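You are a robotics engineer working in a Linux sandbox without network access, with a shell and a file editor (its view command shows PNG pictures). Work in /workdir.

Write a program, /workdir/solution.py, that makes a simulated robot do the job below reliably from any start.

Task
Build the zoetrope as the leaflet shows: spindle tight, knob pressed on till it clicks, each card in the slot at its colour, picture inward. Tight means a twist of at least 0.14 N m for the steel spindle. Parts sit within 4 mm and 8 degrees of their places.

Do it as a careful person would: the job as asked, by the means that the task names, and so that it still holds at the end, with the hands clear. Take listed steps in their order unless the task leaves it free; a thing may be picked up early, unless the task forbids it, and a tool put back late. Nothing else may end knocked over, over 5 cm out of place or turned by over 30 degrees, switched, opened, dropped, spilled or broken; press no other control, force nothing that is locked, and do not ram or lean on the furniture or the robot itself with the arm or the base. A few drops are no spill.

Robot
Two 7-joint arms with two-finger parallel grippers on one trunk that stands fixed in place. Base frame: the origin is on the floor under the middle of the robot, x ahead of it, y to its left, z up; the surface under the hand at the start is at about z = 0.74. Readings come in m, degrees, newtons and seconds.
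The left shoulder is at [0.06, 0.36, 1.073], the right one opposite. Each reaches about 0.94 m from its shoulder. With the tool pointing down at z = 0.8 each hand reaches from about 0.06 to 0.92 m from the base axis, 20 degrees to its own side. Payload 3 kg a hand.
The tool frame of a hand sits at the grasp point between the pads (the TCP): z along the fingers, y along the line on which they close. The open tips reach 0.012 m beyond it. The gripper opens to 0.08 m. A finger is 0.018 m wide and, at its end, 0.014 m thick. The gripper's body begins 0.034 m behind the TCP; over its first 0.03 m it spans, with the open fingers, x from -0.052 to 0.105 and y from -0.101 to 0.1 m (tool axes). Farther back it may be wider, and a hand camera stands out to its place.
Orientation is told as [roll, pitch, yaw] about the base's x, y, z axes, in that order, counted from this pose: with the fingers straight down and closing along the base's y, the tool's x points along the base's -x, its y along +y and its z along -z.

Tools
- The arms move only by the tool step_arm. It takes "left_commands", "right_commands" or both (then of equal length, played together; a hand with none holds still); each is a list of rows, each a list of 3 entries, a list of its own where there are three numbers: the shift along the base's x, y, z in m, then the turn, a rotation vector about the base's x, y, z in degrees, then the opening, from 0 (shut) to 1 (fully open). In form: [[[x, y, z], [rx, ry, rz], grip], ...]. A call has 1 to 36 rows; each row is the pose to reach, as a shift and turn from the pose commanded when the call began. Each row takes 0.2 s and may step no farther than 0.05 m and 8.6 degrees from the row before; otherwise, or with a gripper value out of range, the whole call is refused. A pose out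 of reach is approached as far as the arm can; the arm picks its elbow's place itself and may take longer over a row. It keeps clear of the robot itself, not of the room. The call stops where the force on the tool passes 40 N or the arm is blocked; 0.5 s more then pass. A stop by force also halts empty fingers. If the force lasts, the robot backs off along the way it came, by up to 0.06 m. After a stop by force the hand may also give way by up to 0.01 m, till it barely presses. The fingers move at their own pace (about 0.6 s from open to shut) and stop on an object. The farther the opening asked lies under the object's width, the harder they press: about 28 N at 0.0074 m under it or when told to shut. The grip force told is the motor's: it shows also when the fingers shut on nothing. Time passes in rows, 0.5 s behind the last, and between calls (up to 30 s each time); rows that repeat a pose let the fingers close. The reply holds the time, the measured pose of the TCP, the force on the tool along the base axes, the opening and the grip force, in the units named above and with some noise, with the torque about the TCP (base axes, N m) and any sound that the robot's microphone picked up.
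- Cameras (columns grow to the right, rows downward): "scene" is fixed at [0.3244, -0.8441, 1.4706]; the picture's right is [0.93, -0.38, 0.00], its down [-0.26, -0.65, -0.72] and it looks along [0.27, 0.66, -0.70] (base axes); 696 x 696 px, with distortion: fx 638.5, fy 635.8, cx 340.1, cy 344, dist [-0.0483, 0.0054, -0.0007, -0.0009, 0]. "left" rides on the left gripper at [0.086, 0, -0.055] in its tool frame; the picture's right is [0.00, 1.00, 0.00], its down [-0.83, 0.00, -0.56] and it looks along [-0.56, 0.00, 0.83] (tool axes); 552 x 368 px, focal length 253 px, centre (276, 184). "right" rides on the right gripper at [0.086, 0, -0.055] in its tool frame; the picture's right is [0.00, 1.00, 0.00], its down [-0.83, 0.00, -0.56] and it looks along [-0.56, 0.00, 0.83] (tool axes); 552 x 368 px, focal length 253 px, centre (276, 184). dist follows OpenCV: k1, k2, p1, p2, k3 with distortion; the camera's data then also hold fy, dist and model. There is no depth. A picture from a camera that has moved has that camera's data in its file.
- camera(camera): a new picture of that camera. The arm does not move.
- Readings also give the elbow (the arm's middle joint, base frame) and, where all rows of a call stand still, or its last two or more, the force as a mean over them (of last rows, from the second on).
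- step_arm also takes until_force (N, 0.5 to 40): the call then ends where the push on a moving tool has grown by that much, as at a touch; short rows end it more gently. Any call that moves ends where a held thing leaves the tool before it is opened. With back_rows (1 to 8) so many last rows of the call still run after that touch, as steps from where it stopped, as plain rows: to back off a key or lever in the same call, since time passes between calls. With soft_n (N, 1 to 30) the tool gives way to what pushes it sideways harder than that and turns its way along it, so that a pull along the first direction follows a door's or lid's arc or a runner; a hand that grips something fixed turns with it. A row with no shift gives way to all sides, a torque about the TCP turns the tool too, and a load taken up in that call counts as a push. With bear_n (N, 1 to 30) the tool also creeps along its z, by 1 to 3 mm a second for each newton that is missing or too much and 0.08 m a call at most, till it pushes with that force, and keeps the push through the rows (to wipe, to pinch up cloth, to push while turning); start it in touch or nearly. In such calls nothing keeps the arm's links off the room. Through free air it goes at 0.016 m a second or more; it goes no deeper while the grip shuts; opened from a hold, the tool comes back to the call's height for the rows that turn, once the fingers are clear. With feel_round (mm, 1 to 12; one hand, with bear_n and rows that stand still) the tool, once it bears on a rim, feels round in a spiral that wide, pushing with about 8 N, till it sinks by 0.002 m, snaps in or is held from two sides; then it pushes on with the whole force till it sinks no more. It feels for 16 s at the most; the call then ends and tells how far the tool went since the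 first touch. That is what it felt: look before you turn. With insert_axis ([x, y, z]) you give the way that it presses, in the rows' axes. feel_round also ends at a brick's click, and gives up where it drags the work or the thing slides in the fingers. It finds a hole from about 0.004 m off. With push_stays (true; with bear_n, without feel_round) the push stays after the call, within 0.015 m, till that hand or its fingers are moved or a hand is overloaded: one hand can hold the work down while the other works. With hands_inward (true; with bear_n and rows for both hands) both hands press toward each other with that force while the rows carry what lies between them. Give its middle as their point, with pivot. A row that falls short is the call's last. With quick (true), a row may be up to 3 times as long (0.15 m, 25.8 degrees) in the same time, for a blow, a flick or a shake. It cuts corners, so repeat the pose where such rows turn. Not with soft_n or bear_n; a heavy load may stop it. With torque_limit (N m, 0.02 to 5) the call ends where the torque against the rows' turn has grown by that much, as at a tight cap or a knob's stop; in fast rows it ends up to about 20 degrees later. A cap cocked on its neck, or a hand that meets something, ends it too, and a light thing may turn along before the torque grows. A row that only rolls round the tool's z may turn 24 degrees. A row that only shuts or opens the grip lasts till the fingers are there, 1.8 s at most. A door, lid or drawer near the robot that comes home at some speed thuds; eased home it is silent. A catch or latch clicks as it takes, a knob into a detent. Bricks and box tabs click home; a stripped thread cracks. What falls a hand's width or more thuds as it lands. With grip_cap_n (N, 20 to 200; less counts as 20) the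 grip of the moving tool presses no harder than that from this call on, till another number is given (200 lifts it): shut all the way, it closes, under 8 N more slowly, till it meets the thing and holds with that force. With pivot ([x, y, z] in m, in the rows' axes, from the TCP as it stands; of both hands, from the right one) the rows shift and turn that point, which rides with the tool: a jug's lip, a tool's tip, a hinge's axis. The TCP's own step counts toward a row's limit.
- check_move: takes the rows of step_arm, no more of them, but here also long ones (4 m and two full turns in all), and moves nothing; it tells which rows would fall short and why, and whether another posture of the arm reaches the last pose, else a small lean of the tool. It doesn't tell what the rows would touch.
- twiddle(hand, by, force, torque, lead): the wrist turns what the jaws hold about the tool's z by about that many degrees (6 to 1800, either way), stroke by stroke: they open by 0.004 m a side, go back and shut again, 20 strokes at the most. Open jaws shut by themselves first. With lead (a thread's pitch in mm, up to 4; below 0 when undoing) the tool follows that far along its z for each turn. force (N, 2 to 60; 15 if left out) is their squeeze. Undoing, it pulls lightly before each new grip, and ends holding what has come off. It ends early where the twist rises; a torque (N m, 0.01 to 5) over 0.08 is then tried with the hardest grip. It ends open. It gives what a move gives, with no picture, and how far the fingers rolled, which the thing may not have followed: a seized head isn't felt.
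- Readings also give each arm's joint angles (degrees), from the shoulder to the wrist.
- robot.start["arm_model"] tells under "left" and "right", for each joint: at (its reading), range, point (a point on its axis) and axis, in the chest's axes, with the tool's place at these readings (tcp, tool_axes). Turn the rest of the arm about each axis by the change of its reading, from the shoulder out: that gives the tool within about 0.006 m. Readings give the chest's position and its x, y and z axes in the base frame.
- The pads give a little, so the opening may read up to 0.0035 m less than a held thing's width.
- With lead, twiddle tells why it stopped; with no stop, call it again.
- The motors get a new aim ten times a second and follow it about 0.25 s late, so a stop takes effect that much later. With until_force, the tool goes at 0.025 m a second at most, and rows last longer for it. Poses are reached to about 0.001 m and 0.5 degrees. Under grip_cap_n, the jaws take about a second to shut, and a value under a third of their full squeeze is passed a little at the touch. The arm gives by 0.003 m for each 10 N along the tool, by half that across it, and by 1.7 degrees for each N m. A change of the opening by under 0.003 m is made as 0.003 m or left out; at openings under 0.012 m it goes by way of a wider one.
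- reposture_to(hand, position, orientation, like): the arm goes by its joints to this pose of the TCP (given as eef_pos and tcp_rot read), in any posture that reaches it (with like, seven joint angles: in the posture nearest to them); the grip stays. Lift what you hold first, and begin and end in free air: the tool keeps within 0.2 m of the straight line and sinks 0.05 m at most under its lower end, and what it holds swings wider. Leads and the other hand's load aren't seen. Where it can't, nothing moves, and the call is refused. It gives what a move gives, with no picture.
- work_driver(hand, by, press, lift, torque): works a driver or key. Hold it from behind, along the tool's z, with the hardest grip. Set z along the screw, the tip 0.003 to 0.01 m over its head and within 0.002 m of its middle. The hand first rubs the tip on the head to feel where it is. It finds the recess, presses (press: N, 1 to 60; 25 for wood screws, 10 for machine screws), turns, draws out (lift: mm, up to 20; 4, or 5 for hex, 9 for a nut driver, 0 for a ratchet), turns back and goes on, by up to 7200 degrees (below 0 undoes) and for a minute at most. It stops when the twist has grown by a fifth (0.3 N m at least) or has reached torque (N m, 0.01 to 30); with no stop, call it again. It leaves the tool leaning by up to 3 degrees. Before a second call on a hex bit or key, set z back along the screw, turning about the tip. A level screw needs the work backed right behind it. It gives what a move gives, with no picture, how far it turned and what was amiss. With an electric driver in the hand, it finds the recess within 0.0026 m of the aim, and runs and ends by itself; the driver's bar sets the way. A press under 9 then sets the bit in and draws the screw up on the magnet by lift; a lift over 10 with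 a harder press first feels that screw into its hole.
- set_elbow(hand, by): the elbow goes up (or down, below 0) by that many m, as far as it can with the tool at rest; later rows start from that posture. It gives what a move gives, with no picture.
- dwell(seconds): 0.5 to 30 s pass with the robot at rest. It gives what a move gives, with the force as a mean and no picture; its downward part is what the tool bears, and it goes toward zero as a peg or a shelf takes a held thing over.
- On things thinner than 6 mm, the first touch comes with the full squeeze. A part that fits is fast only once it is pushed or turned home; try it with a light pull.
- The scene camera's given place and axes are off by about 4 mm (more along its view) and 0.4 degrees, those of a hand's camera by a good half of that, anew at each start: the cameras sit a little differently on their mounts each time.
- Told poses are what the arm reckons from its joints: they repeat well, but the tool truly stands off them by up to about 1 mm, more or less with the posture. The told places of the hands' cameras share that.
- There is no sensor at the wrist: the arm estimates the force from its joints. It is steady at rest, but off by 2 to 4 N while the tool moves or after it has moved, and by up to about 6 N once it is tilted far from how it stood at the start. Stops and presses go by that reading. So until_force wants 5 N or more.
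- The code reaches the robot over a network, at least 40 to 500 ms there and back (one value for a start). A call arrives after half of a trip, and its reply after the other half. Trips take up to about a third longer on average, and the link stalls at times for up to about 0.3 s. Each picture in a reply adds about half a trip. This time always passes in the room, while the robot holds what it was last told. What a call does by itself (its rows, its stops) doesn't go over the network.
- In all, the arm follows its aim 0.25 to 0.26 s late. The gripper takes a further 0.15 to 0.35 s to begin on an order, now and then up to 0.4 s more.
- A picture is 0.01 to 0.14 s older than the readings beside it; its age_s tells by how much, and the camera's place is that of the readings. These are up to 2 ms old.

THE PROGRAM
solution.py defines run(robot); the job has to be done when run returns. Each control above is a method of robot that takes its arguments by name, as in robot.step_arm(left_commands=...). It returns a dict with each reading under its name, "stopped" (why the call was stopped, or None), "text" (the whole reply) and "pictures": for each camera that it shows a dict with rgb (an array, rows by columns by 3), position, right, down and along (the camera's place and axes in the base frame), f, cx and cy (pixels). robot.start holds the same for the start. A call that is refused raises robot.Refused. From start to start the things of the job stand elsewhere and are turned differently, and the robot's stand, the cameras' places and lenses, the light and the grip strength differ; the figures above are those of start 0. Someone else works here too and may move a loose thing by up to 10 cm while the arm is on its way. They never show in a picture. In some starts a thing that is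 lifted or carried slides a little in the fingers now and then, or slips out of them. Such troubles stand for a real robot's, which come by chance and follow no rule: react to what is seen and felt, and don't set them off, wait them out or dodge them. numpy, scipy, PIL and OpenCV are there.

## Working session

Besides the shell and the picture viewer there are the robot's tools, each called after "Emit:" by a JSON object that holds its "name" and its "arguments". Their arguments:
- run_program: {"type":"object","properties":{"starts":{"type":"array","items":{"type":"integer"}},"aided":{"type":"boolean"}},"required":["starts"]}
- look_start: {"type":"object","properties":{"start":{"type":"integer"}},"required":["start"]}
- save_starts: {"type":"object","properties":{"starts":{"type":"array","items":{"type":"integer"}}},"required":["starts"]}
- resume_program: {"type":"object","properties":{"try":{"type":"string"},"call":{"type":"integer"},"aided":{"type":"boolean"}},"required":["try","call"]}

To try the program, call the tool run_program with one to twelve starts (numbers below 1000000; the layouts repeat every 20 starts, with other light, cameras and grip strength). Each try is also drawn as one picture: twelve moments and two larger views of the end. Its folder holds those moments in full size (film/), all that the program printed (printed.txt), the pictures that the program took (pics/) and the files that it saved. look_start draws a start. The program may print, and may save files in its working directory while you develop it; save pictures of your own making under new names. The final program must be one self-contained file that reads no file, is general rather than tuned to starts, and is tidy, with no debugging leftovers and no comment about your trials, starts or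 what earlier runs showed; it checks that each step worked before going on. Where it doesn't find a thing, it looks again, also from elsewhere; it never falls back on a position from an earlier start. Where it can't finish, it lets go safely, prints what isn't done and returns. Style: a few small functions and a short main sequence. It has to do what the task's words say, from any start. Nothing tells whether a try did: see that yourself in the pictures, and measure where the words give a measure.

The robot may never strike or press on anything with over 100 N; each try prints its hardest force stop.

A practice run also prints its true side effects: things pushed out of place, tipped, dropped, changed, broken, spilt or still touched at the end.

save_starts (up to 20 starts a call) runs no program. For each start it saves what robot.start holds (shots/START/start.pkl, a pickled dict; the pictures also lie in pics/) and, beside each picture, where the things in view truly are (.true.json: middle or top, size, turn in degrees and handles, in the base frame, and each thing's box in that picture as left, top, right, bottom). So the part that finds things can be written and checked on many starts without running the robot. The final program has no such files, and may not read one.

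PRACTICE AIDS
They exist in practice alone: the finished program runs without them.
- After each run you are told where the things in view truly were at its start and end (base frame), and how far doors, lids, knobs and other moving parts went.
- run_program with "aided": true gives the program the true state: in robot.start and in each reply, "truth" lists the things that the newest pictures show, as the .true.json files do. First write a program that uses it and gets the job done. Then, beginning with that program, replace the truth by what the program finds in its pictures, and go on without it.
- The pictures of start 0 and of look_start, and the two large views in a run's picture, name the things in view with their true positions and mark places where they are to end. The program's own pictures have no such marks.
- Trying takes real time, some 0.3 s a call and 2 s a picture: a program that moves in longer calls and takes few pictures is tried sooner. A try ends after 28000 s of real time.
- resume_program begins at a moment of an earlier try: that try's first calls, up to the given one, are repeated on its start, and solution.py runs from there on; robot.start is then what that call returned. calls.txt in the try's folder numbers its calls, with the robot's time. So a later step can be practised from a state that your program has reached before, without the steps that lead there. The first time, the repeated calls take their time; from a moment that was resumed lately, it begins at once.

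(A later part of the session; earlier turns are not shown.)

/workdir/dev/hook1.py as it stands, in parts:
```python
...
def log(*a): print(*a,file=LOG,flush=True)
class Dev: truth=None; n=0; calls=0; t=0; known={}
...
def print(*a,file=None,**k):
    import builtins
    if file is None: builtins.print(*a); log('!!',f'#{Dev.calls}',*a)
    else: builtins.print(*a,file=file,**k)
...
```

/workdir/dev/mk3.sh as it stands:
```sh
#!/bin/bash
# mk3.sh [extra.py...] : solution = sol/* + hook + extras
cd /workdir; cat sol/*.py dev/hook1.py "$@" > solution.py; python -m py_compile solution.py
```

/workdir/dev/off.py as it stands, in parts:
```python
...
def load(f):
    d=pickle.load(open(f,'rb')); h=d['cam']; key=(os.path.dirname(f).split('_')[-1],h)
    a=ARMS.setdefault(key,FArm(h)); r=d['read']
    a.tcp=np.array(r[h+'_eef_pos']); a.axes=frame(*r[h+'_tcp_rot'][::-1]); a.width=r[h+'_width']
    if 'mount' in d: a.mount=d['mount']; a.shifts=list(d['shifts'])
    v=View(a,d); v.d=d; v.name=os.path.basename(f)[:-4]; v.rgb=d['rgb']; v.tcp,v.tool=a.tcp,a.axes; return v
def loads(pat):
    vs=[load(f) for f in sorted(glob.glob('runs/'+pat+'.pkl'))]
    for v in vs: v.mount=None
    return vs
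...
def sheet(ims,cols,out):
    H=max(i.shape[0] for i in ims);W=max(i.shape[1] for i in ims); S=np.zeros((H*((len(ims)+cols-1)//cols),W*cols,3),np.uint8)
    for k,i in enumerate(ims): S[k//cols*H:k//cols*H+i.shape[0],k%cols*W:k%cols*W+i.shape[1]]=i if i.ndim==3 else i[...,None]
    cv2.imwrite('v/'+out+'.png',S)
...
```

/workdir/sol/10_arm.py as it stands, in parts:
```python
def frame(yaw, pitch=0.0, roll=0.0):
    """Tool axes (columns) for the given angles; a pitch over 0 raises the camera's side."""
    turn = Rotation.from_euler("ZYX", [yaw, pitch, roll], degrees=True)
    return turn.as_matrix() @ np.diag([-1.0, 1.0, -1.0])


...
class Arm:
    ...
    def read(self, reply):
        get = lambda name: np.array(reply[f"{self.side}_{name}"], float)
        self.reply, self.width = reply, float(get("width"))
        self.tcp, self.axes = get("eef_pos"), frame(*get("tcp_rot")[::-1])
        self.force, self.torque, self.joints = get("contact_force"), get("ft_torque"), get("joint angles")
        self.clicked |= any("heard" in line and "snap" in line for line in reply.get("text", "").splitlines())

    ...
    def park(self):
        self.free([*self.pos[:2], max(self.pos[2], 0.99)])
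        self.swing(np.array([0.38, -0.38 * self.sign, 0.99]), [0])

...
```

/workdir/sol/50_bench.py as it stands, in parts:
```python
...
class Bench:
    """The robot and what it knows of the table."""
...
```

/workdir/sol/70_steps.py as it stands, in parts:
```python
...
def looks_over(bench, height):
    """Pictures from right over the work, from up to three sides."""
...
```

```bash
cd /workdir; grep -A24 "== red" runs/030_start15/log.txt | cut -c1-150; grep -h "pic check\|tighten_sp" runs/030_start1[56]/log.txt | awk '{print $7,$8,$(NF-1),$NF}' | tr '\n' ';'; echo; grep -h "lower card" runs/030_start1[56]/log.txt | sed 's/.*err/err/' | cut -c1-60 | head -24; tail -1 runs/030_start15/log.txt
```

```text
== red #247 t454.3 real668
      swing 249 r [ 0.38 -0.38  0.99] [ -4 -35   0 165   0  50  -4] park
   pic unrack card [0.5369 0.4207 0.83  ] s0.68 err[ 1.  -1.2  0. ] tilt2 39
   #254 p59 shut_on card [0.5383 0.421  0.83  ] s0.00 err[ 0.3 -1.  -0. ] tilt0 w0.002 ang[-84.   0.   0.] held[ 0.4 -0.  -6.1]
   #258 p61 watch_base dish [0.6435 0.009  0.798 ] s0.72 err[ 0.5 -1.   0. ] tilt0
   #261 p61 lower card [0.6233 0.085  0.8875] s0.00 err[ 0.3 -0.1  0.5] tilt0 above0.5 F[ 0.5 -0.6 -0.4]
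   pic check_card card [0.5866 0.066  0.887 ] s0.69 err[0.1 0.5 0. ] tilt0 44
== orange #266 t487.5 real710
   pic unrack card [0.6164 0.2838 0.83  ] s0.67 err[ 0.5 -1.   0. ] tilt2 46
   #271 p63 shut_on card [0.6187 0.2838 0.83  ] s0.00 err[ 0.7 -1.2 -0. ] tilt0 w0.002 ang[-84.   0.   0.] held[ 0.1 -0.  -5.6]
   #275 p65 watch_base dish [0.6442 0.0083 0.798 ] s0.67 err[ 1.2 -0.7  0. ] tilt0
   #278 p65 lower card [0.6239 0.0851 0.8874] s0.00 err[1.  0.1 0.4] tilt0 above0.4 F[ 1.7 -1.6 -0.1]
   pic check_card card [0.5889 0.0639 0.887 ] s0.59 err[-0.2  1.   0. ] tilt1 48
== yellow #283 t517.9 real746
   pic unrack card [0.7407 0.3683 0.83  ] s0.62 err[ 0.9 -0.6  0. ] tilt2 46
   #288 p67 shut_on card [0.7429 0.3679 0.83  ] s0.00 err[-0.1 -1.1 -0. ] tilt0 w0.002 ang[-85.   0.   0.] held[-0.5 -0.  -6. ]
   #292 p69 watch_base dish [0.6443 0.0083 0.798 ] s0.59 err[ 1.3 -0.7  0. ] tilt0
   #295 p69 lower card [0.6239 0.0851 0.8872] s0.00 err[0.8 0.2 0.2] tilt0 above0.2 F[ 0.9 -1.1 -0.3]
   pic check_card card [0.5822 0.0696 0.887 ] s0.69 err[-0.7  0.6  0.1] tilt5 48
== green #300 t548.0 real788
   pic unrack card [0.6023 0.4274 0.83  ] s0.68 err[ 0.5 -0.5  0. ] tilt2 62
   #305 p71 shut_on card [0.6036 0.4276 0.83  ] s0.00 err[-0.4 -0.4 -0. ] tilt0 w0.002 ang[-84.   0.   0.] held[ 0.2 -0.  -5.6]
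   #309 p73 watch_base dish [0.6444 0.0084 0.798 ] s0.61 err[ 1.4 -0.6  0. ] tilt0
   #312 p73 lower card [0.6235 0.0849 0.8873] s0.00 err[ 0.4 -0.   0.3] tilt0 above0.3 F[-0.8 -0.2  0.3]
   pic check_card card [0.5834 0.0693 0.887 ] s0.68 err[-0.   0.7  0.1] tilt4 65
142.0, 0), -138.0, 0)];] s0.69 tilt0 44;] s0.59 tilt1 48;] s0.69 tilt5 48;] s0.68 tilt4 65;] s0.67 tilt5 67;] s0.68 tilt1 62;] s0.68 tilt1 46;] s0.60 tilt1 31;] s0.54 tilt4 33;] s0.53 tilt1 38;] s0.61 tilt0 38;] s0.66 tilt2 33;126.0, 0), 24.0, 0)];] s0.69 tilt1 47;] s0.70 tilt5 52;] s0.66 tilt2 51;] s0.67 tilt1 71;] s0.66 tilt1 69;] s0.67 tilt1 70;] s0.69 tilt0 55;] s0.62 tilt5 36;] s0.66 tilt1 33;] s0.59 tilt2 41;] s0.55 tilt1 37;] s0.63 tilt2 35;
err[ 0.3 -0.1  0.5] tilt0 above0.5 F[ 0.5 -0.6 -0.4]
err[1.  0.1 0.4] tilt0 above0.4 F[ 1.7 -1.6 -0.1]
err[0.8 0.2 0.2] tilt0 above0.2 F[ 0.9 -1.1 -0.3]
err[ 0.4 -0.   0.3] tilt0 above0.3 F[-0.8 -0.2  0.3]
err[ 0.8 -0.1 -0.2] tilt0 above-0.2 F[ 1.4 -0.9 -0.2]
err[ 0.6 -0.4 -0.1] tilt1 above0.9 F[-0.3 -0.1 -0.5]
err[ 1.  -1.4  0.5] tilt1 above0.5 F[-0.8  2.4  1.5]
err[ 1.1 -0.3  0. ] tilt0 above0.0 F[ 0.3 -0.3 -0.9]
err[ 0.5 -0.4 -0.1] tilt1 above0.9 F[ 0.3  1.8 -0.7]
err[ 0.7 -0.5  0.2] tilt0 above0.2 F[ 0.3  0.1 -0.8]
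err[ 0.6 -0.1  0.5] tilt0 above-0.5 F[ 0.2  0.8 -0.8]
err[ 0.5 -0.6  0.1] tilt0 above0.1 F[-0.6  0.7 -1.1]
err[-0.5 -0.1 -0.4] tilt0 above-0.4 F[-0.8 -0.6  2.2]
err[0.5 0.5 0.1] tilt0 above0.1 F[-0.2 -0.4  1.5]
err[ 0.7  0.2 -0.2] tilt0 above-0.2 F[-1.2 -1.1  2.9]
err[-0.  -0.1 -0.3] tilt0 above-0.3 F[-1.7 -1.5  1.9]
err[ 0.2 -0.6  0.2] tilt0 above0.2 F[ 0.2 -0.5  3.1]
err[ 0.7  0.3 -0.3] tilt0 above-0.3 F[ 0.  -1.9  2. ]
err[-0.3 -0.6 -0.1] tilt0 above-0.1 F[-0.1 -2.1  2.2]
err[ 0.9  0.5 -0.1] tilt0 above-0.1 F[ 0.  -0.9  3.1]
err[ 1.4  0.4 -0.3] tilt0 above-0.3 F[-0.5 -1.   3.9]
err[-0.1 -0.3  0. ] tilt0 above0.0 F[-0.5 -1.   3.5]
err[ 0.3 -0.2  0.3] tilt0 above0.3 F[-0.1 -1.2  2.5]
err[1.2 0.5 0.2] tilt0 above0.2 F[-2.6 -0.5  1.4]
end 823.5 457 1289.4570796489716
```

View /workdir/runs/030_start15/film.png

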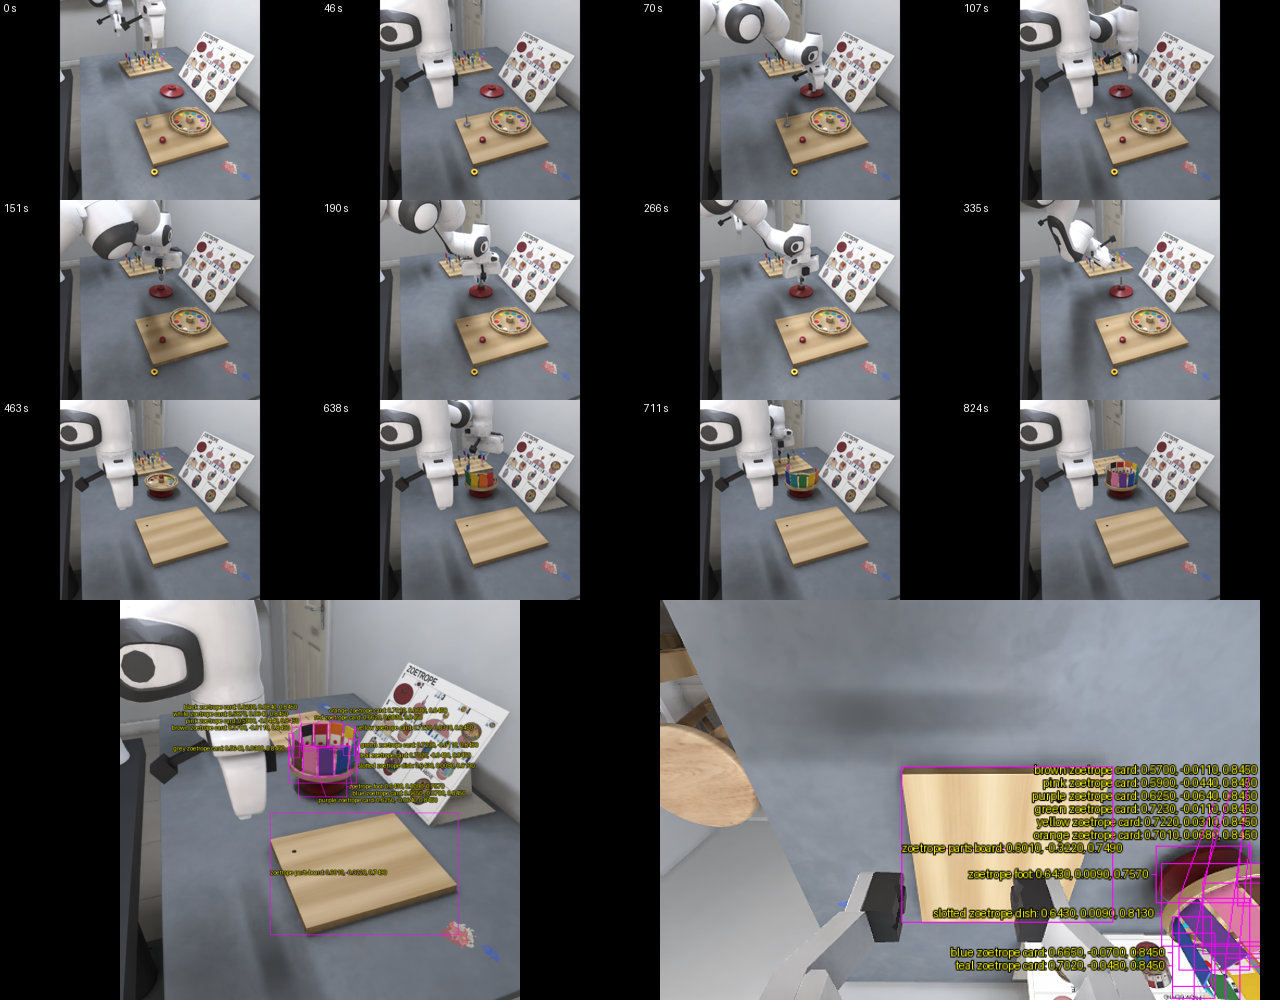

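```bash
cd /workdir; cat > /tmp/a.py <<'E'
import glob,pickle,numpy as np,collections
R=collections.defaultdict(list)
for d in sorted(glob.glob('/workdir/runs/030_*'))+['/workdir/runs/025_start%d'%s for s in (0,2,3,11,12)]:
    for f in sorted(glob.glob(d+'/p*card.pkl')+glob.glob(d+'/p*looks_over.pkl')):
        T=pickle.load(open(f,'rb'))['truth']
        D=[t for t in T if t['name'].endswith('dish')]
        if not D: continue
        for t in T:
            if 'card' in t['name'] and abs(t['centre'][2]-.845)<.0015:
                v=(np.array(t['centre'])-D[0]['centre'])[:2]; r=np.linalg.norm(v)
                if r<.09:
                    a=np.radians(t['yaw']+90); R[(t['tilt'],np.sign(r-.079) if t['tilt']>1 else 0)].append((r*1000-79, 1000*(v@[-np.sin(a),np.cos(a)])))
for k in sorted(R): a=np.array(R[k]); print(k,len(a),a.mean(0).round(2),a.std(0).round(2))
print(t)
E
python /tmp/a.py
```

```text
(0, 0) 50 [0.04 0.11] [0.41 0.58]
(1, 0) 57 [-0.29 -0.01] [0.81 0.84]
(2, np.float64(-1.0)) 72 [-1.48  0.04] [0.53 0.62]
(2, np.float64(1.0)) 15 [ 1.54 -0.21] [0.33 1.  ]
(3, np.float64(-1.0)) 33 [-1.76  0.07] [0.54 0.56]
(3, np.float64(1.0)) 8 [ 2.4  -0.15] [0.23 0.44]
(4, np.float64(-1.0)) 12 [-2.44  0.08] [0.42 0.43]
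(4, np.float64(1.0)) 19 [ 2.65 -0.09] [0.22 0.48]
(5, np.float64(-1.0)) 302 [-3.14  0.02] [0.43 0.66]
(5, np.float64(1.0)) 873 [3.15 0.03] [0.39 0.69]
{'name': 'steel spindle', 'centre': [0.568, 0.015, 0.802], 'size': [0.028, 0.028, 0.076], 'yaw': 130.0, 'tilt': 0, 'foot_top_z': [0.764, 0.84]}
```

Emit:
{"name": "run_program", "arguments": {"starts": [1,4,9,18,7,17,19,10], "aided": true}}

```text
start 1: the program ran to its end; ended at 1214 s after 688 calls; force stops 0; side effects: none; picture: runs/031_start1/film.png
truly, at the start (base frame, m): zoetrope foot middle [0.659, -0.01, 0.757], turned -41.0 degrees; brass bearing ring middle [0.525, -0.258, 0.763], turned -75.0 degrees; red zoetrope card middle [0.516, 0.434, 0.788], turned -89.0 degrees; orange zoetrope card middle [0.585, 0.291, 0.788], turned -89.0 degrees; yellow zoetrope card middle [0.715, 0.366, 0.788], turned -89.0 degrees; green zoetrope card middle [0.582, 0.435, 0.788], turned -89.0 degrees; teal zoetrope card middle [0.651, 0.293, 0.788], turned -89.0 degrees; blue zoetrope card middle [0.517, 0.362, 0.788], turned -89.0 degrees; purple zoetrope card middle [0.648, 0.437, 0.788], turned -89.0 degrees; pink zoetrope card middle [0.717, 0.294, 0.788], turned -89.0 degrees; brown zoetrope card middle [0.583, 0.363, 0.788], turned -89.0 degrees; grey zoetrope card middle [0.714, 0.438, 0.788], turned -89.0 degrees; white zoetrope card middle [0.519, 0.29, 0.788], turned -89.0 degrees; black zoetrope card middle [0.649, 0.365, 0.788], turned -89.0 degrees; slotted zoetrope dish middle [0.657, -0.335, 0.773], turned 0.0 degrees; steel spindle middle [0.526, -0.148, 0.751], turned -24.0 degrees
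truly, at the end (base frame, m): zoetrope foot middle [0.66, -0.012, 0.757], turned -42.0 degrees; red zoetrope card middle [0.641, -0.085, 0.845], turned 166.0 degrees; orange zoetrope card middle [0.603, -0.071, 0.845], turned 136.0 degrees; yellow zoetrope card middle [0.581, -0.034, 0.845], turned 106.0 degrees; green zoetrope card middle [0.58, 0.008, 0.845], turned 76.0 degrees; teal zoetrope card middle [0.605, 0.041, 0.845], turned 46.0 degrees; blue zoetrope card middle [0.587, 0.117, 0.741], turned -18.0 degrees; purple zoetrope card middle [0.679, 0.08, 0.782], turned -6.0 degrees; pink zoetrope card middle [0.717, 0.047, 0.845], turned -44.0 degrees; brown zoetrope card middle [0.734, 0.009, 0.845], turned -74.0 degrees; white zoetrope card middle [0.719, -0.069, 0.845], turned -134.0 degrees; black zoetrope card middle [0.682, -0.091, 0.845], turned -164.0 degrees; slotted zoetrope dish middle [0.66, -0.012, 0.813], turned 166.0 degrees; spindle knob middle [0.66, -0.012, 0.838], turned -57.0 degrees; zoetrope card board middle [0.624, 0.364, 0.749], turned -89.0 degrees; zoetrope parts board middle [0.643, -0.321, 0.749], turned -87.0 degrees
blue: the left arm stopped in row 16 (left hand): the held thing left the tool; the commanded pose is now the measured one
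blue: the blue card is not in its slot
blue: the blue card is not to be found
blue: the blue card is not in its slot
blue: the blue card is not to be found
blue: the blue card is not in its slot
blue: the blue card is not to be found
blue: the blue card is not in its slot
blue: the blue card is not to be found
blue: the blue card is not in its slot
blue: the blue card is not to be found
blue: the blue card is not in its slot
purple: the left arm stopped in row 15 (left hand): the held thing left the tool; the commanded pose is now the measured one
purple: the purple card is not in its slot
purple: the purple card is not to be found
purple: the purple card is not in its slot
purple: the purple card is not to be found
purple: the purple card is not in its slot
purple: the purple card is not to be found
purple: the purple card is not in its slot
purple: the purple card is not to be found
purple: the purple card is not in its slot
purple: the purple card is not to be found
purple: the purple card is not in its slot
grey: the left arm stopped in row 15 (left hand): the held thing left the tool; the commanded pose is now the measured one
grey: the grey card is not in its slot
grey: the grey card is not to be found
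grey: the grey card is not in its slot
grey: the grey card is not to be found
grey: the grey card is not in its slot
grey: the grey card is not to be found
grey: the grey card is not in its slot
grey: the grey card is not to be found
grey: the grey card is not in its slot
grey: the grey card is not to be found
grey: the grey card is not in its slot
black: the left arm stopped in row 4 (left hand): the held thing left the tool; the commanded pose is now the measured one
black: the black card is not in its slot
Not done: blue, purple, grey

start 4: the program ran to its end; ended at 948 s after 505 calls; force stops 0; side effects: none; picture: runs/031_start4/film.png
truly, at the start (base frame, m): zoetrope foot middle [0.651, -0.027, 0.757], turned -175.0 degrees; brass bearing ring middle [0.609, -0.154, 0.752], turned 171.0 degrees; red zoetrope card middle [0.506, 0.355, 0.788], turned -84.0 degrees; orange zoetrope card middle [0.587, 0.219, 0.788], turned -84.0 degrees; yellow zoetrope card middle [0.71, 0.306, 0.788], turned -84.0 degrees; green zoetrope card middle [0.571, 0.362, 0.788], turned -84.0 degrees; teal zoetrope card middle [0.653, 0.227, 0.788], turned -84.0 degrees; blue zoetrope card middle [0.514, 0.283, 0.788], turned -84.0 degrees; purple zoetrope card middle [0.637, 0.37, 0.788], turned -84.0 degrees; pink zoetrope card middle [0.719, 0.234, 0.788], turned -84.0 degrees; brown zoetrope card middle [0.579, 0.291, 0.788], turned -84.0 degrees; grey zoetrope card middle [0.702, 0.377, 0.788], turned -84.0 degrees; white zoetrope card middle [0.522, 0.212, 0.788], turned -84.0 degrees; black zoetrope card middle [0.645, 0.298, 0.788], turned -84.0 degrees; slotted zoetrope dish middle [0.693, -0.303, 0.773], turned -106.0 degrees; steel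 spindle middle [0.541, -0.136, 0.758], turned 90.0 degrees
truly, at the end (base frame, m): zoetrope foot middle [0.652, -0.028, 0.757], turned -175.0 degrees; red zoetrope card middle [0.673, 0.047, 0.845], turned -16.0 degrees; orange zoetrope card middle [0.711, 0.029, 0.845], turned -46.0 degrees; yellow zoetrope card middle [0.731, -0.008, 0.845], turned -76.0 degrees; green zoetrope card middle [0.731, -0.05, 0.845], turned -106.0 degrees; teal zoetrope card middle [0.709, -0.087, 0.845], turned -136.0 degrees; blue zoetrope card middle [0.671, -0.108, 0.845], turned -166.0 degrees; purple zoetrope card middle [0.629, -0.107, 0.845], turned 164.0 degrees; pink zoetrope card middle [0.597, -0.081, 0.845], turned 134.0 degrees; brown zoetrope card middle [0.575, -0.047, 0.845], turned 104.0 degrees; grey zoetrope card middle [0.573, -0.005, 0.845], turned 74.0 degrees; white zoetrope card middle [0.595, 0.031, 0.845], turned 44.0 degrees; black zoetrope card middle [0.633, 0.048, 0.845], turned 14.0 degrees; slotted zoetrope dish middle [0.652, -0.028, 0.813], turned -16.0 degrees; spindle knob middle [0.652, -0.028, 0.838], turned -86.0 degrees; zoetrope parts board middle [0.602, -0.286, 0.749], turned -100.0 degrees
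red: the left arm stopped in row 6 (left hand): the held thing left the tool; the commanded pose is now the measured one
red: the red card is not in its slot
The zoetrope is built.

start 9: the program ran to its end; ended at 890 s after 458 calls; force stops 0; side effects: none; picture: runs/031_start9/film.png
truly, at the start (base frame, m): zoetrope foot middle [0.644, 0.07, 0.757], turned -85.0 degrees; brass bearing ring middle [0.721, -0.144, 0.763], turned 94.0 degrees; red zoetrope card middle [0.51, 0.435, 0.788], turned -81.0 degrees; orange zoetrope card middle [0.596, 0.303, 0.788], turned -81.0 degrees; yellow zoetrope card middle [0.716, 0.394, 0.788], turned -81.0 degrees; green zoetrope card middle [0.575, 0.445, 0.788], turned -81.0 degrees; teal zoetrope card middle [0.662, 0.313, 0.788], turned -81.0 degrees; blue zoetrope card middle [0.52, 0.364, 0.788], turned -81.0 degrees; purple zoetrope card middle [0.64, 0.455, 0.788], turned -81.0 degrees; pink zoetrope card middle [0.727, 0.323, 0.788], turned -81.0 degrees; brown zoetrope card middle [0.586, 0.374, 0.788], turned -81.0 degrees; grey zoetrope card middle [0.705, 0.465, 0.788], turned -81.0 degrees; white zoetrope card middle [0.531, 0.293, 0.788], turned -81.0 degrees; black zoetrope card middle [0.651, 0.384, 0.788], turned -81.0 degrees; slotted zoetrope dish middle [0.654, -0.259, 0.773], turned -89.0 degrees; steel spindle middle [0.521, -0.106, 0.751], turned -32.0 degrees
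truly, at the end (base frame, m): zoetrope foot middle [0.643, 0.07, 0.757], turned -86.0 degrees; red zoetrope card middle [0.663, 0.145, 0.845], turned -15.0 degrees; orange zoetrope card middle [0.702, 0.128, 0.845], turned -45.0 degrees; yellow zoetrope card middle [0.723, 0.091, 0.845], turned -75.0 degrees; green zoetrope card middle [0.723, 0.049, 0.845], turned -105.0 degrees; teal zoetrope card middle [0.702, 0.012, 0.845], turned -135.0 degrees; blue zoetrope card middle [0.665, -0.009, 0.845], turned -165.0 degrees; purple zoetrope card middle [0.623, -0.01, 0.845], turned 165.0 degrees; pink zoetrope card middle [0.586, 0.012, 0.845], turned 135.0 degrees; brown zoetrope card middle [0.564, 0.048, 0.845], turned 105.0 degrees; grey zoetrope card middle [0.569, 0.089, 0.845], turned 75.0 degrees; white zoetrope card middle [0.59, 0.123, 0.845], turned 45.0 degrees; black zoetrope card middle [0.622, 0.149, 0.845], turned 15.0 degrees; slotted zoetrope dish middle [0.644, 0.07, 0.813], turned -15.0 degrees; spindle knob middle [0.643, 0.07, 0.838], turned -179.0 degrees; zoetrope card board middle [0.625, 0.38, 0.749], turned -81.0 degrees
The zoetrope is built.

start 18: the program ran to its end; ended at 1035 s after 496 calls; force stops 0; side effects: none; picture: runs/031_start18/film.png
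truly, at the start (base frame, m): zoetrope foot middle [0.793, -0.007, 0.757], turned -127.0 degrees; brass bearing ring middle [0.63, -0.166, 0.763], turned 93.0 degrees; red zoetrope card middle [0.62, 0.454, 0.788], turned -96.0 degrees; orange zoetrope card middle [0.671, 0.304, 0.788], turned -96.0 degrees; yellow zoetrope card middle [0.81, 0.362, 0.788], turned -96.0 degrees; green zoetrope card middle [0.686, 0.447, 0.788], turned -96.0 degrees; teal zoetrope card middle [0.737, 0.297, 0.788], turned -96.0 degrees; blue zoetrope card middle [0.613, 0.382, 0.788], turned -96.0 degrees; purple zoetrope card middle [0.751, 0.44, 0.788], turned -96.0 degrees; pink zoetrope card middle [0.802, 0.29, 0.788], turned -96.0 degrees; brown zoetrope card middle [0.678, 0.375, 0.788], turned -96.0 degrees; grey zoetrope card middle [0.817, 0.433, 0.788], turned -96.0 degrees; white zoetrope card middle [0.605, 0.31, 0.788], turned -96.0 degrees; black zoetrope card middle [0.744, 0.368, 0.788], turned -96.0 degrees; slotted zoetrope dish middle [0.777, -0.334, 0.773], turned -119.0 degrees; steel spindle middle [0.581, -0.212, 0.786], turned -97.0 degrees
truly, at the end (base frame, m): zoetrope foot middle [0.642, 0.04, 0.757], turned -132.0 degrees; red zoetrope card middle [0.664, 0.119, 0.845], turned -15.0 degrees; orange zoetrope card middle [0.701, 0.098, 0.845], turned -45.0 degrees; yellow zoetrope card middle [0.722, 0.061, 0.845], turned -75.0 degrees; green zoetrope card middle [0.722, 0.018, 0.845], turned -105.0 degrees; teal zoetrope card middle [0.701, -0.019, 0.845], turned -135.0 degrees; blue zoetrope card middle [0.664, -0.04, 0.845], turned -165.0 degrees; purple zoetrope card middle [0.621, -0.04, 0.845], turned 165.0 degrees; pink zoetrope card middle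 [0.584, -0.019, 0.845], turned 135.0 degrees; brown zoetrope card middle [0.563, 0.018, 0.845], turned 105.0 degrees; grey zoetrope card middle [0.569, 0.059, 0.845], turned 75.0 degrees; white zoetrope card middle [0.586, 0.096, 0.845], turned 45.0 degrees; black zoetrope card middle [0.623, 0.115, 0.845], turned 15.0 degrees; slotted zoetrope dish middle [0.643, 0.039, 0.813], turned -15.0 degrees; spindle knob middle [0.642, 0.04, 0.838], turned 85.0 degrees; zoetrope parts board middle [0.684, -0.294, 0.749], turned -97.0 degrees
foot: the foot is no longer where it was
blue: the left arm stopped in row 6 (left hand): the held thing left the tool; the commanded pose is now the measured one
blue: the blue card is not in its slot
The zoetrope is built.

start 7: the program ran to its end; ended at 808 s after 472 calls; force stops 0; side effects: none; picture: runs/031_start7/film.png
truly, at the start (base frame, m): zoetrope foot middle [0.619, -0.112, 0.757], turned -87.0 degrees; brass bearing ring middle [0.52, -0.357, 0.763], turned -127.0 degrees; red zoetrope card middle [0.511, 0.317, 0.788], turned -93.0 degrees; orange zoetrope card middle [0.569, 0.17, 0.788], turned -93.0 degrees; yellow zoetrope card middle [0.705, 0.235, 0.788], turned -93.0 degrees; green zoetrope card middle [0.577, 0.313, 0.788], turned -93.0 degrees; teal zoetrope card middle [0.635, 0.166, 0.788], turned -93.0 degrees; blue zoetrope card middle [0.507, 0.245, 0.788], turned -93.0 degrees; purple zoetrope card middle [0.642, 0.31, 0.788], turned -93.0 degrees; pink zoetrope card middle [0.701, 0.163, 0.788], turned -93.0 degrees; brown zoetrope card middle [0.573, 0.242, 0.788], turned -93.0 degrees; grey zoetrope card middle [0.708, 0.307, 0.788], turned -93.0 degrees; white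 zoetrope card middle [0.503, 0.173, 0.788], turned -93.0 degrees; black zoetrope card middle [0.639, 0.238, 0.788], turned -93.0 degrees; slotted zoetrope dish middle [0.721, -0.32, 0.773], turned -89.0 degrees; steel spindle middle [0.51, -0.253, 0.751], turned -28.0 degrees
truly, at the end (base frame, m): zoetrope foot middle [0.584, -0.07, 0.757], turned -88.0 degrees; red zoetrope card middle [0.603, 0.005, 0.845], turned -15.0 degrees; orange zoetrope card middle [0.641, -0.011, 0.845], turned -45.0 degrees; yellow zoetrope card middle [0.663, -0.048, 0.845], turned -75.0 degrees; green zoetrope card middle [0.663, -0.09, 0.845], turned -105.0 degrees; teal zoetrope card middle [0.642, -0.128, 0.845], turned -135.0 degrees; blue zoetrope card middle [0.606, -0.149, 0.845], turned -165.0 degrees; purple zoetrope card middle [0.563, -0.15, 0.845], turned 165.0 degrees; pink zoetrope card middle [0.526, -0.129, 0.845], turned 135.0 degrees; brown zoetrope card middle [0.505, -0.092, 0.845], turned 105.0 degrees; grey zoetrope card middle [0.51, -0.051, 0.845], turned 75.0 degrees; white zoetrope card middle [0.529, -0.016, 0.845], turned 45.0 degrees; black zoetrope card middle [0.562, 0.009, 0.845], turned 15.0 degrees; slotted zoetrope dish middle [0.584, -0.07, 0.813], turned -15.0 degrees; spindle knob middle [0.584, -0.07, 0.838], turned -162.0 degrees; zoetrope card board middle [0.613, 0.239, 0.749], turned -93.0 degrees
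The zoetrope is built.

start 17: the program ran to its end; ended at 1207 s after 581 calls; force stops 0; side effects: none; picture: runs/031_start17/film.png
truly, at the start (base frame, m): zoetrope foot middle [0.672, 0.056, 0.757], turned -1.0 degrees; brass bearing ring middle [0.588, -0.419, 0.763], turned -44.0 degrees; red zoetrope card middle [0.552, 0.454, 0.788], turned -109.0 degrees; orange zoetrope card middle [0.569, 0.297, 0.788], turned -109.0 degrees; yellow zoetrope card middle [0.717, 0.323, 0.788], turned -109.0 degrees; green zoetrope card middle [0.615, 0.433, 0.788], turned -109.0 degrees; teal zoetrope card middle [0.631, 0.276, 0.788], turned -109.0 degrees; blue zoetrope card middle [0.529, 0.386, 0.788], turned -109.0 degrees; purple zoetrope card middle [0.677, 0.412, 0.788], turned -109.0 degrees; pink zoetrope card middle [0.694, 0.254, 0.788], turned -109.0 degrees; brown zoetrope card middle [0.592, 0.365, 0.788], turned -109.0 degrees; grey zoetrope card middle [0.74, 0.391, 0.788], turned -109.0 degrees; white zoetrope card middle [0.506, 0.318, 0.788], turned -109.0 degrees; black zoetrope card middle [0.654, 0.344, 0.788], turned -109.0 degrees; slotted zoetrope dish middle [0.722, -0.308, 0.773], turned -3.0 degrees; steel spindle middle [0.571, -0.166, 0.76], turned 101.0 degrees
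truly, at the end (base frame, m): zoetrope foot middle [0.641, 0.038, 0.757], turned -2.0 degrees; red zoetrope card middle [0.661, 0.118, 0.845], turned -14.0 degrees; orange zoetrope card middle [0.698, 0.098, 0.845], turned -44.0 degrees; yellow zoetrope card middle [0.714, 0.06, 0.845], turned -74.0 degrees; green zoetrope card middle [0.721, 0.019, 0.845], turned -104.0 degrees; teal zoetrope card middle [0.701, -0.018, 0.845], turned -134.0 degrees; blue zoetrope card middle [0.664, -0.041, 0.845], turned -164.0 degrees; purple zoetrope card middle [0.622, -0.042, 0.845], turned 166.0 degrees; pink zoetrope card middle [0.585, -0.021, 0.845], turned 136.0 degrees; brown zoetrope card middle [0.563, 0.015, 0.845], turned 106.0 degrees; grey zoetrope card middle [0.567, 0.056, 0.845], turned 76.0 degrees; white zoetrope card middle [0.584, 0.093, 0.845], turned 45.0 degrees; black zoetrope card middle [0.62, 0.113, 0.845], turned 15.0 degrees; slotted zoetrope dish middle [0.641, 0.038, 0.813], turned -14.0 degrees; spindle knob middle [0.641, 0.038, 0.838], turned 116.0 degrees; zoetrope card board middle [0.63, 0.352, 0.749], turned -109.0 degrees
spindle: the right arm stopped in row 6 (right hand): the held thing left the tool; the commanded pose is now the measured one
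spindle: the spindle is not in its place
spindle: the right arm stopped in row 20 (right hand): the held thing left the tool; the commanded pose is now the measured one
spindle: the spindle is not in its place
ring: the ring is no longer where it was
ring: the ring is not in its place
The zoetrope is built.

start 19: the program ran to its end; ended at 864 s after 454 calls; force stops 0; side effects: none; picture: runs/031_start19/film.png
truly, at the start (base frame, m): zoetrope foot middle [0.586, 0.007, 0.757], turned 94.0 degrees; brass bearing ring middle [0.528, -0.361, 0.763], turned 22.0 degrees; red zoetrope card middle [0.546, 0.401, 0.788], turned -91.0 degrees; orange zoetrope card middle [0.61, 0.256, 0.788], turned -91.0 degrees; yellow zoetrope card middle [0.743, 0.326, 0.788], turned -91.0 degrees; green zoetrope card middle [0.612, 0.4, 0.788], turned -91.0 degrees; teal zoetrope card middle [0.676, 0.255, 0.788], turned -91.0 degrees; blue zoetrope card middle [0.545, 0.329, 0.788], turned -91.0 degrees; purple zoetrope card middle [0.678, 0.399, 0.788], turned -91.0 degrees; pink zoetrope card middle [0.742, 0.254, 0.788], turned -91.0 degrees; brown zoetrope card middle [0.611, 0.328, 0.788], turned -91.0 degrees; grey zoetrope card middle [0.744, 0.398, 0.788], turned -91.0 degrees; white zoetrope card middle [0.544, 0.257, 0.788], turned -91.0 degrees; black zoetrope card middle [0.677, 0.327, 0.788], turned -91.0 degrees; slotted zoetrope dish middle [0.668, -0.173, 0.773], turned -2.0 degrees; steel spindle middle [0.505, -0.22, 0.786], turned -76.0 degrees
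truly, at the end (base frame, m): zoetrope foot middle [0.586, 0.009, 0.757], turned 92.0 degrees; red zoetrope card middle [0.606, 0.083, 0.845], turned -15.0 degrees; orange zoetrope card middle [0.644, 0.067, 0.845], turned -45.0 degrees; yellow zoetrope card middle [0.666, 0.03, 0.845], turned -75.0 degrees; green zoetrope card middle [0.666, -0.012, 0.845], turned -105.0 degrees; teal zoetrope card middle [0.644, -0.049, 0.845], turned -135.0 degrees; blue zoetrope card middle [0.607, -0.07, 0.845], turned -165.0 degrees; purple zoetrope card middle [0.565, -0.07, 0.845], turned 165.0 degrees; pink zoetrope card middle [0.528, -0.049, 0.845], turned 135.0 degrees; brown zoetrope card middle [0.507, -0.013, 0.845], turned 105.0 degrees; grey zoetrope card middle [0.508, 0.03, 0.845], turned 75.0 degrees; white zoetrope card middle [0.528, 0.067, 0.845], turned 45.0 degrees; black zoetrope card middle [0.566, 0.088, 0.845], turned 15.0 degrees; slotted zoetrope dish middle [0.586, 0.009, 0.813], turned -15.0 degrees; spindle knob middle [0.586, 0.009, 0.838], turned -162.0 degrees; zoetrope card board middle [0.651, 0.327, 0.749], turned -91.0 degrees
The zoetrope is built.

start 10: the program ran to its end; ended at 998 s after 479 calls; force stops 0; side effects: none; picture: runs/031_start10/film.png
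truly, at the start (base frame, m): zoetrope foot middle [0.726, 0.037, 0.757], turned 54.0 degrees; brass bearing ring middle [0.487, -0.411, 0.752], turned -90.0 degrees; red zoetrope card middle [0.602, 0.404, 0.788], turned -91.0 degrees; orange zoetrope card middle [0.665, 0.259, 0.788], turned -91.0 degrees; yellow zoetrope card middle [0.798, 0.328, 0.788], turned -91.0 degrees; green zoetrope card middle [0.668, 0.403, 0.788], turned -91.0 degrees; teal zoetrope card middle [0.731, 0.257, 0.788], turned -91.0 degrees; blue zoetrope card middle [0.6, 0.332, 0.788], turned -91.0 degrees; purple zoetrope card middle [0.734, 0.401, 0.788], turned -91.0 degrees; pink zoetrope card middle [0.797, 0.256, 0.788], turned -91.0 degrees; brown zoetrope card middle [0.666, 0.331, 0.788], turned -91.0 degrees; grey zoetrope card middle [0.8, 0.4, 0.788], turned -91.0 degrees; white zoetrope card middle [0.599, 0.26, 0.788], turned -91.0 degrees; black zoetrope card middle [0.732, 0.329, 0.788], turned -91.0 degrees; slotted zoetrope dish middle [0.662, -0.259, 0.773], turned 89.0 degrees; steel spindle middle [0.532, -0.292, 0.786], turned -89.0 degrees
truly, at the end (base frame, m): zoetrope foot middle [0.655, 0.031, 0.757], turned 55.0 degrees; red zoetrope card middle [0.675, 0.106, 0.845], turned -15.0 degrees; orange zoetrope card middle [0.713, 0.09, 0.845], turned -45.0 degrees; yellow zoetrope card middle [0.734, 0.053, 0.845], turned -75.0 degrees; green zoetrope card middle [0.735, 0.011, 0.845], turned -105.0 degrees; teal zoetrope card middle [0.714, -0.026, 0.845], turned -135.0 degrees; blue zoetrope card middle [0.677, -0.048, 0.845], turned -165.0 degrees; purple zoetrope card middle [0.634, -0.048, 0.845], turned 165.0 degrees; pink zoetrope card middle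 [0.602, -0.023, 0.845], turned 135.0 degrees; brown zoetrope card middle [0.582, 0.011, 0.845], turned 105.0 degrees; grey zoetrope card middle [0.581, 0.051, 0.845], turned 75.0 degrees; white zoetrope card middle [0.596, 0.088, 0.845], turned 45.0 degrees; black zoetrope card middle [0.634, 0.107, 0.845], turned 15.0 degrees; slotted zoetrope dish middle [0.655, 0.031, 0.813], turned -15.0 degrees; spindle knob middle [0.655, 0.031, 0.838], turned 98.0 degrees; zoetrope parts board middle [0.646, -0.36, 0.749], turned -89.0 degrees
The zoetrope is built.
```

```bash
cd /workdir; grep "SLIDE\|STOP.*left the\|^== [bpg]" runs/031_start1/log.txt | cut -c1-130 | head -40; cat > /tmp/a.py <<'E'
exec(open('/workdir/dev/off.py').read())
vs=loads('031_start1/p*left_sweep'); print(len(vs))
for v in vs[4::4]:
    print(v.name,[(t['name'][:5],t['centre'],t['yaw'],t['tilt']) for t in v.d['truth'] if 'card' in t['name'] and t['tilt']>8])
ims=[np.ascontiguousarray(v.rgb[...,::-1]) for v in vs[-4:]]
sheet(ims,2,'a')
E
python /tmp/a.py | cut -c1-250 | awk 'NR%3==1'
```

```text
== green #306 t537.6 real709
== blue #340 t593.7 real790
      STOP 348 stopped in row 16 (left hand): the held thing left the tool; the commanded pose is now the measured one
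== purple #426 t756.0 real1012
      STOP 434 stopped in row 15 (left hand): the held thing left the tool; the commanded pose is now the measured one
== pink #514 t921.6 real1208
== brown #530 t943.3 real1238
== grey #546 t966.4 real1267
      STOP 554 stopped in row 15 (left hand): the held thing left the tool; the commanded pose is now the measured one
== black #646 t1146.5 real1500
      STOP 654 stopped in row 4 (left hand): the held thing left the tool; the commanded pose is now the measured one
68
p096_left_sweep [('blue ', [0.587, 0.117, 0.741], -18.0, 90)]
p122_left_sweep [('blue ', [0.587, 0.117, 0.741], -18.0, 90)]
p143_left_sweep [('blue ', [0.587, 0.117, 0.741], -18.0, 90)]
p177_left_sweep [('blue ', [0.587, 0.117, 0.741], -18.0, 90), ('grey ', [0.76, 0.157, 0.741], -10.0, 90)]
p198_left_sweep [('blue ', [0.587, 0.117, 0.741], -18.0, 90), ('grey ', [0.76, 0.157, 0.741], -10.0, 90)]
```

View /workdir/v/a.png

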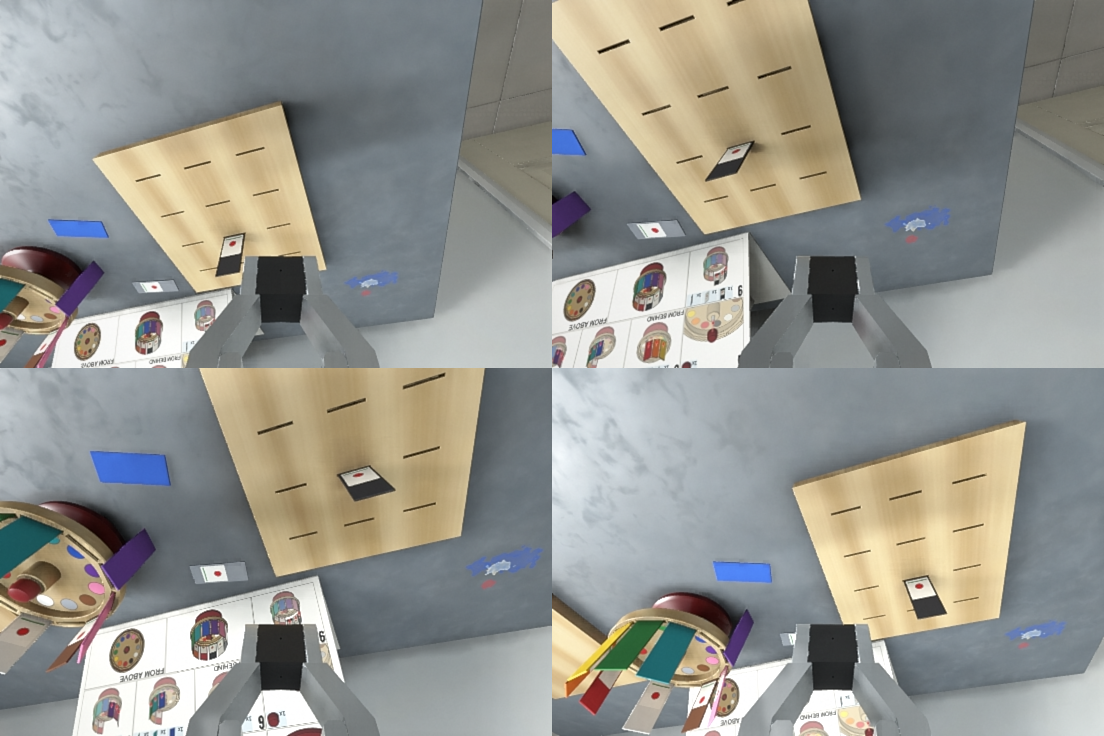

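```bash
cd /workdir
cat > dev/x3.py <<'E'
def _run(robot):
    b=Bench(robot); Dev.bench=b; a=b.left
    b.right.park(); a.park()
    def chk(pos,ang):
        r=robot.check_move(left_commands=[[list(np.array(pos)-a.pos),list(Rotation.from_matrix(frame(*ang)@a.rot.T).as_rotvec(degrees=True)),0.3]])
        return r['text'].replace('\n',' ')
    log(chk([.3,.3,.9],[0])); log(chk([.1,.0,.7],[0]))
    for y in (0,.1,.2,.3,.4,.5):
        for h in (0,-30,-45,-60): log('H',y,h,chk([.19,y,.741],[h+90,0,-90])[:260])
    for y in (0,.1,.2,.3,.4,.5): log('V',y,chk([.22,y,.753],[-30])[:260])
E
dev/mk3.sh dev/x3.py
```

```text
(no output)
```

Emit:
{"name": "run_program", "arguments": {"starts": [1], "aided": true}}

```text
start 1: the program ran to its end; ended at 9 s after 36 calls; force stops 0; side effects: none; picture: runs/032_start1/film.png
truly, at the start (base frame, m): zoetrope foot middle [0.659, -0.01, 0.757], turned -41.0 degrees; brass bearing ring middle [0.525, -0.258, 0.763], turned -75.0 degrees; red zoetrope card middle [0.516, 0.434, 0.788], turned -89.0 degrees; orange zoetrope card middle [0.585, 0.291, 0.788], turned -89.0 degrees; yellow zoetrope card middle [0.715, 0.366, 0.788], turned -89.0 degrees; green zoetrope card middle [0.582, 0.435, 0.788], turned -89.0 degrees; teal zoetrope card middle [0.651, 0.293, 0.788], turned -89.0 degrees; blue zoetrope card middle [0.517, 0.362, 0.788], turned -89.0 degrees; purple zoetrope card middle [0.648, 0.437, 0.788], turned -89.0 degrees; pink zoetrope card middle [0.717, 0.294, 0.788], turned -89.0 degrees; brown zoetrope card middle [0.583, 0.363, 0.788], turned -89.0 degrees; grey zoetrope card middle [0.714, 0.438, 0.788], turned -89.0 degrees; white zoetrope card middle [0.519, 0.29, 0.788],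 turned -89.0 degrees; black zoetrope card middle [0.649, 0.365, 0.788], turned -89.0 degrees; slotted zoetrope dish middle [0.657, -0.335, 0.773], turned 0.0 degrees; steel spindle middle [0.526, -0.148, 0.751], turned -24.0 degrees
truly, at the end (base frame, m): zoetrope foot middle [0.659, -0.01, 0.757], turned -41.0 degrees; brass bearing ring middle [0.525, -0.258, 0.763], turned -75.0 degrees; red zoetrope card middle [0.516, 0.434, 0.788], turned -89.0 degrees; orange zoetrope card middle [0.585, 0.291, 0.788], turned -89.0 degrees; yellow zoetrope card middle [0.715, 0.366, 0.788], turned -89.0 degrees; green zoetrope card middle [0.582, 0.435, 0.788], turned -89.0 degrees; teal zoetrope card middle [0.651, 0.293, 0.788], turned -89.0 degrees; blue zoetrope card middle [0.517, 0.362, 0.788], turned -89.0 degrees; purple zoetrope card middle [0.648, 0.437, 0.788], turned -89.0 degrees; pink zoetrope card middle [0.717, 0.294, 0.788], turned -89.0 degrees; brown zoetrope card middle [0.583, 0.363, 0.788], turned -89.0 degrees; grey zoetrope card middle [0.714, 0.438, 0.788], turned -89.0 degrees; white zoetrope card middle [0.519, 0.29, 0.788], turned -89.0 degrees; black zoetrope card middle [0.649, 0.365, 0.788], turned -89.0 degrees; slotted zoetrope dish middle [0.657, -0.335, 0.773], turned 0.0 degrees; steel spindle middle [0.526, -0.148, 0.751], turned -24.0 degrees
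```

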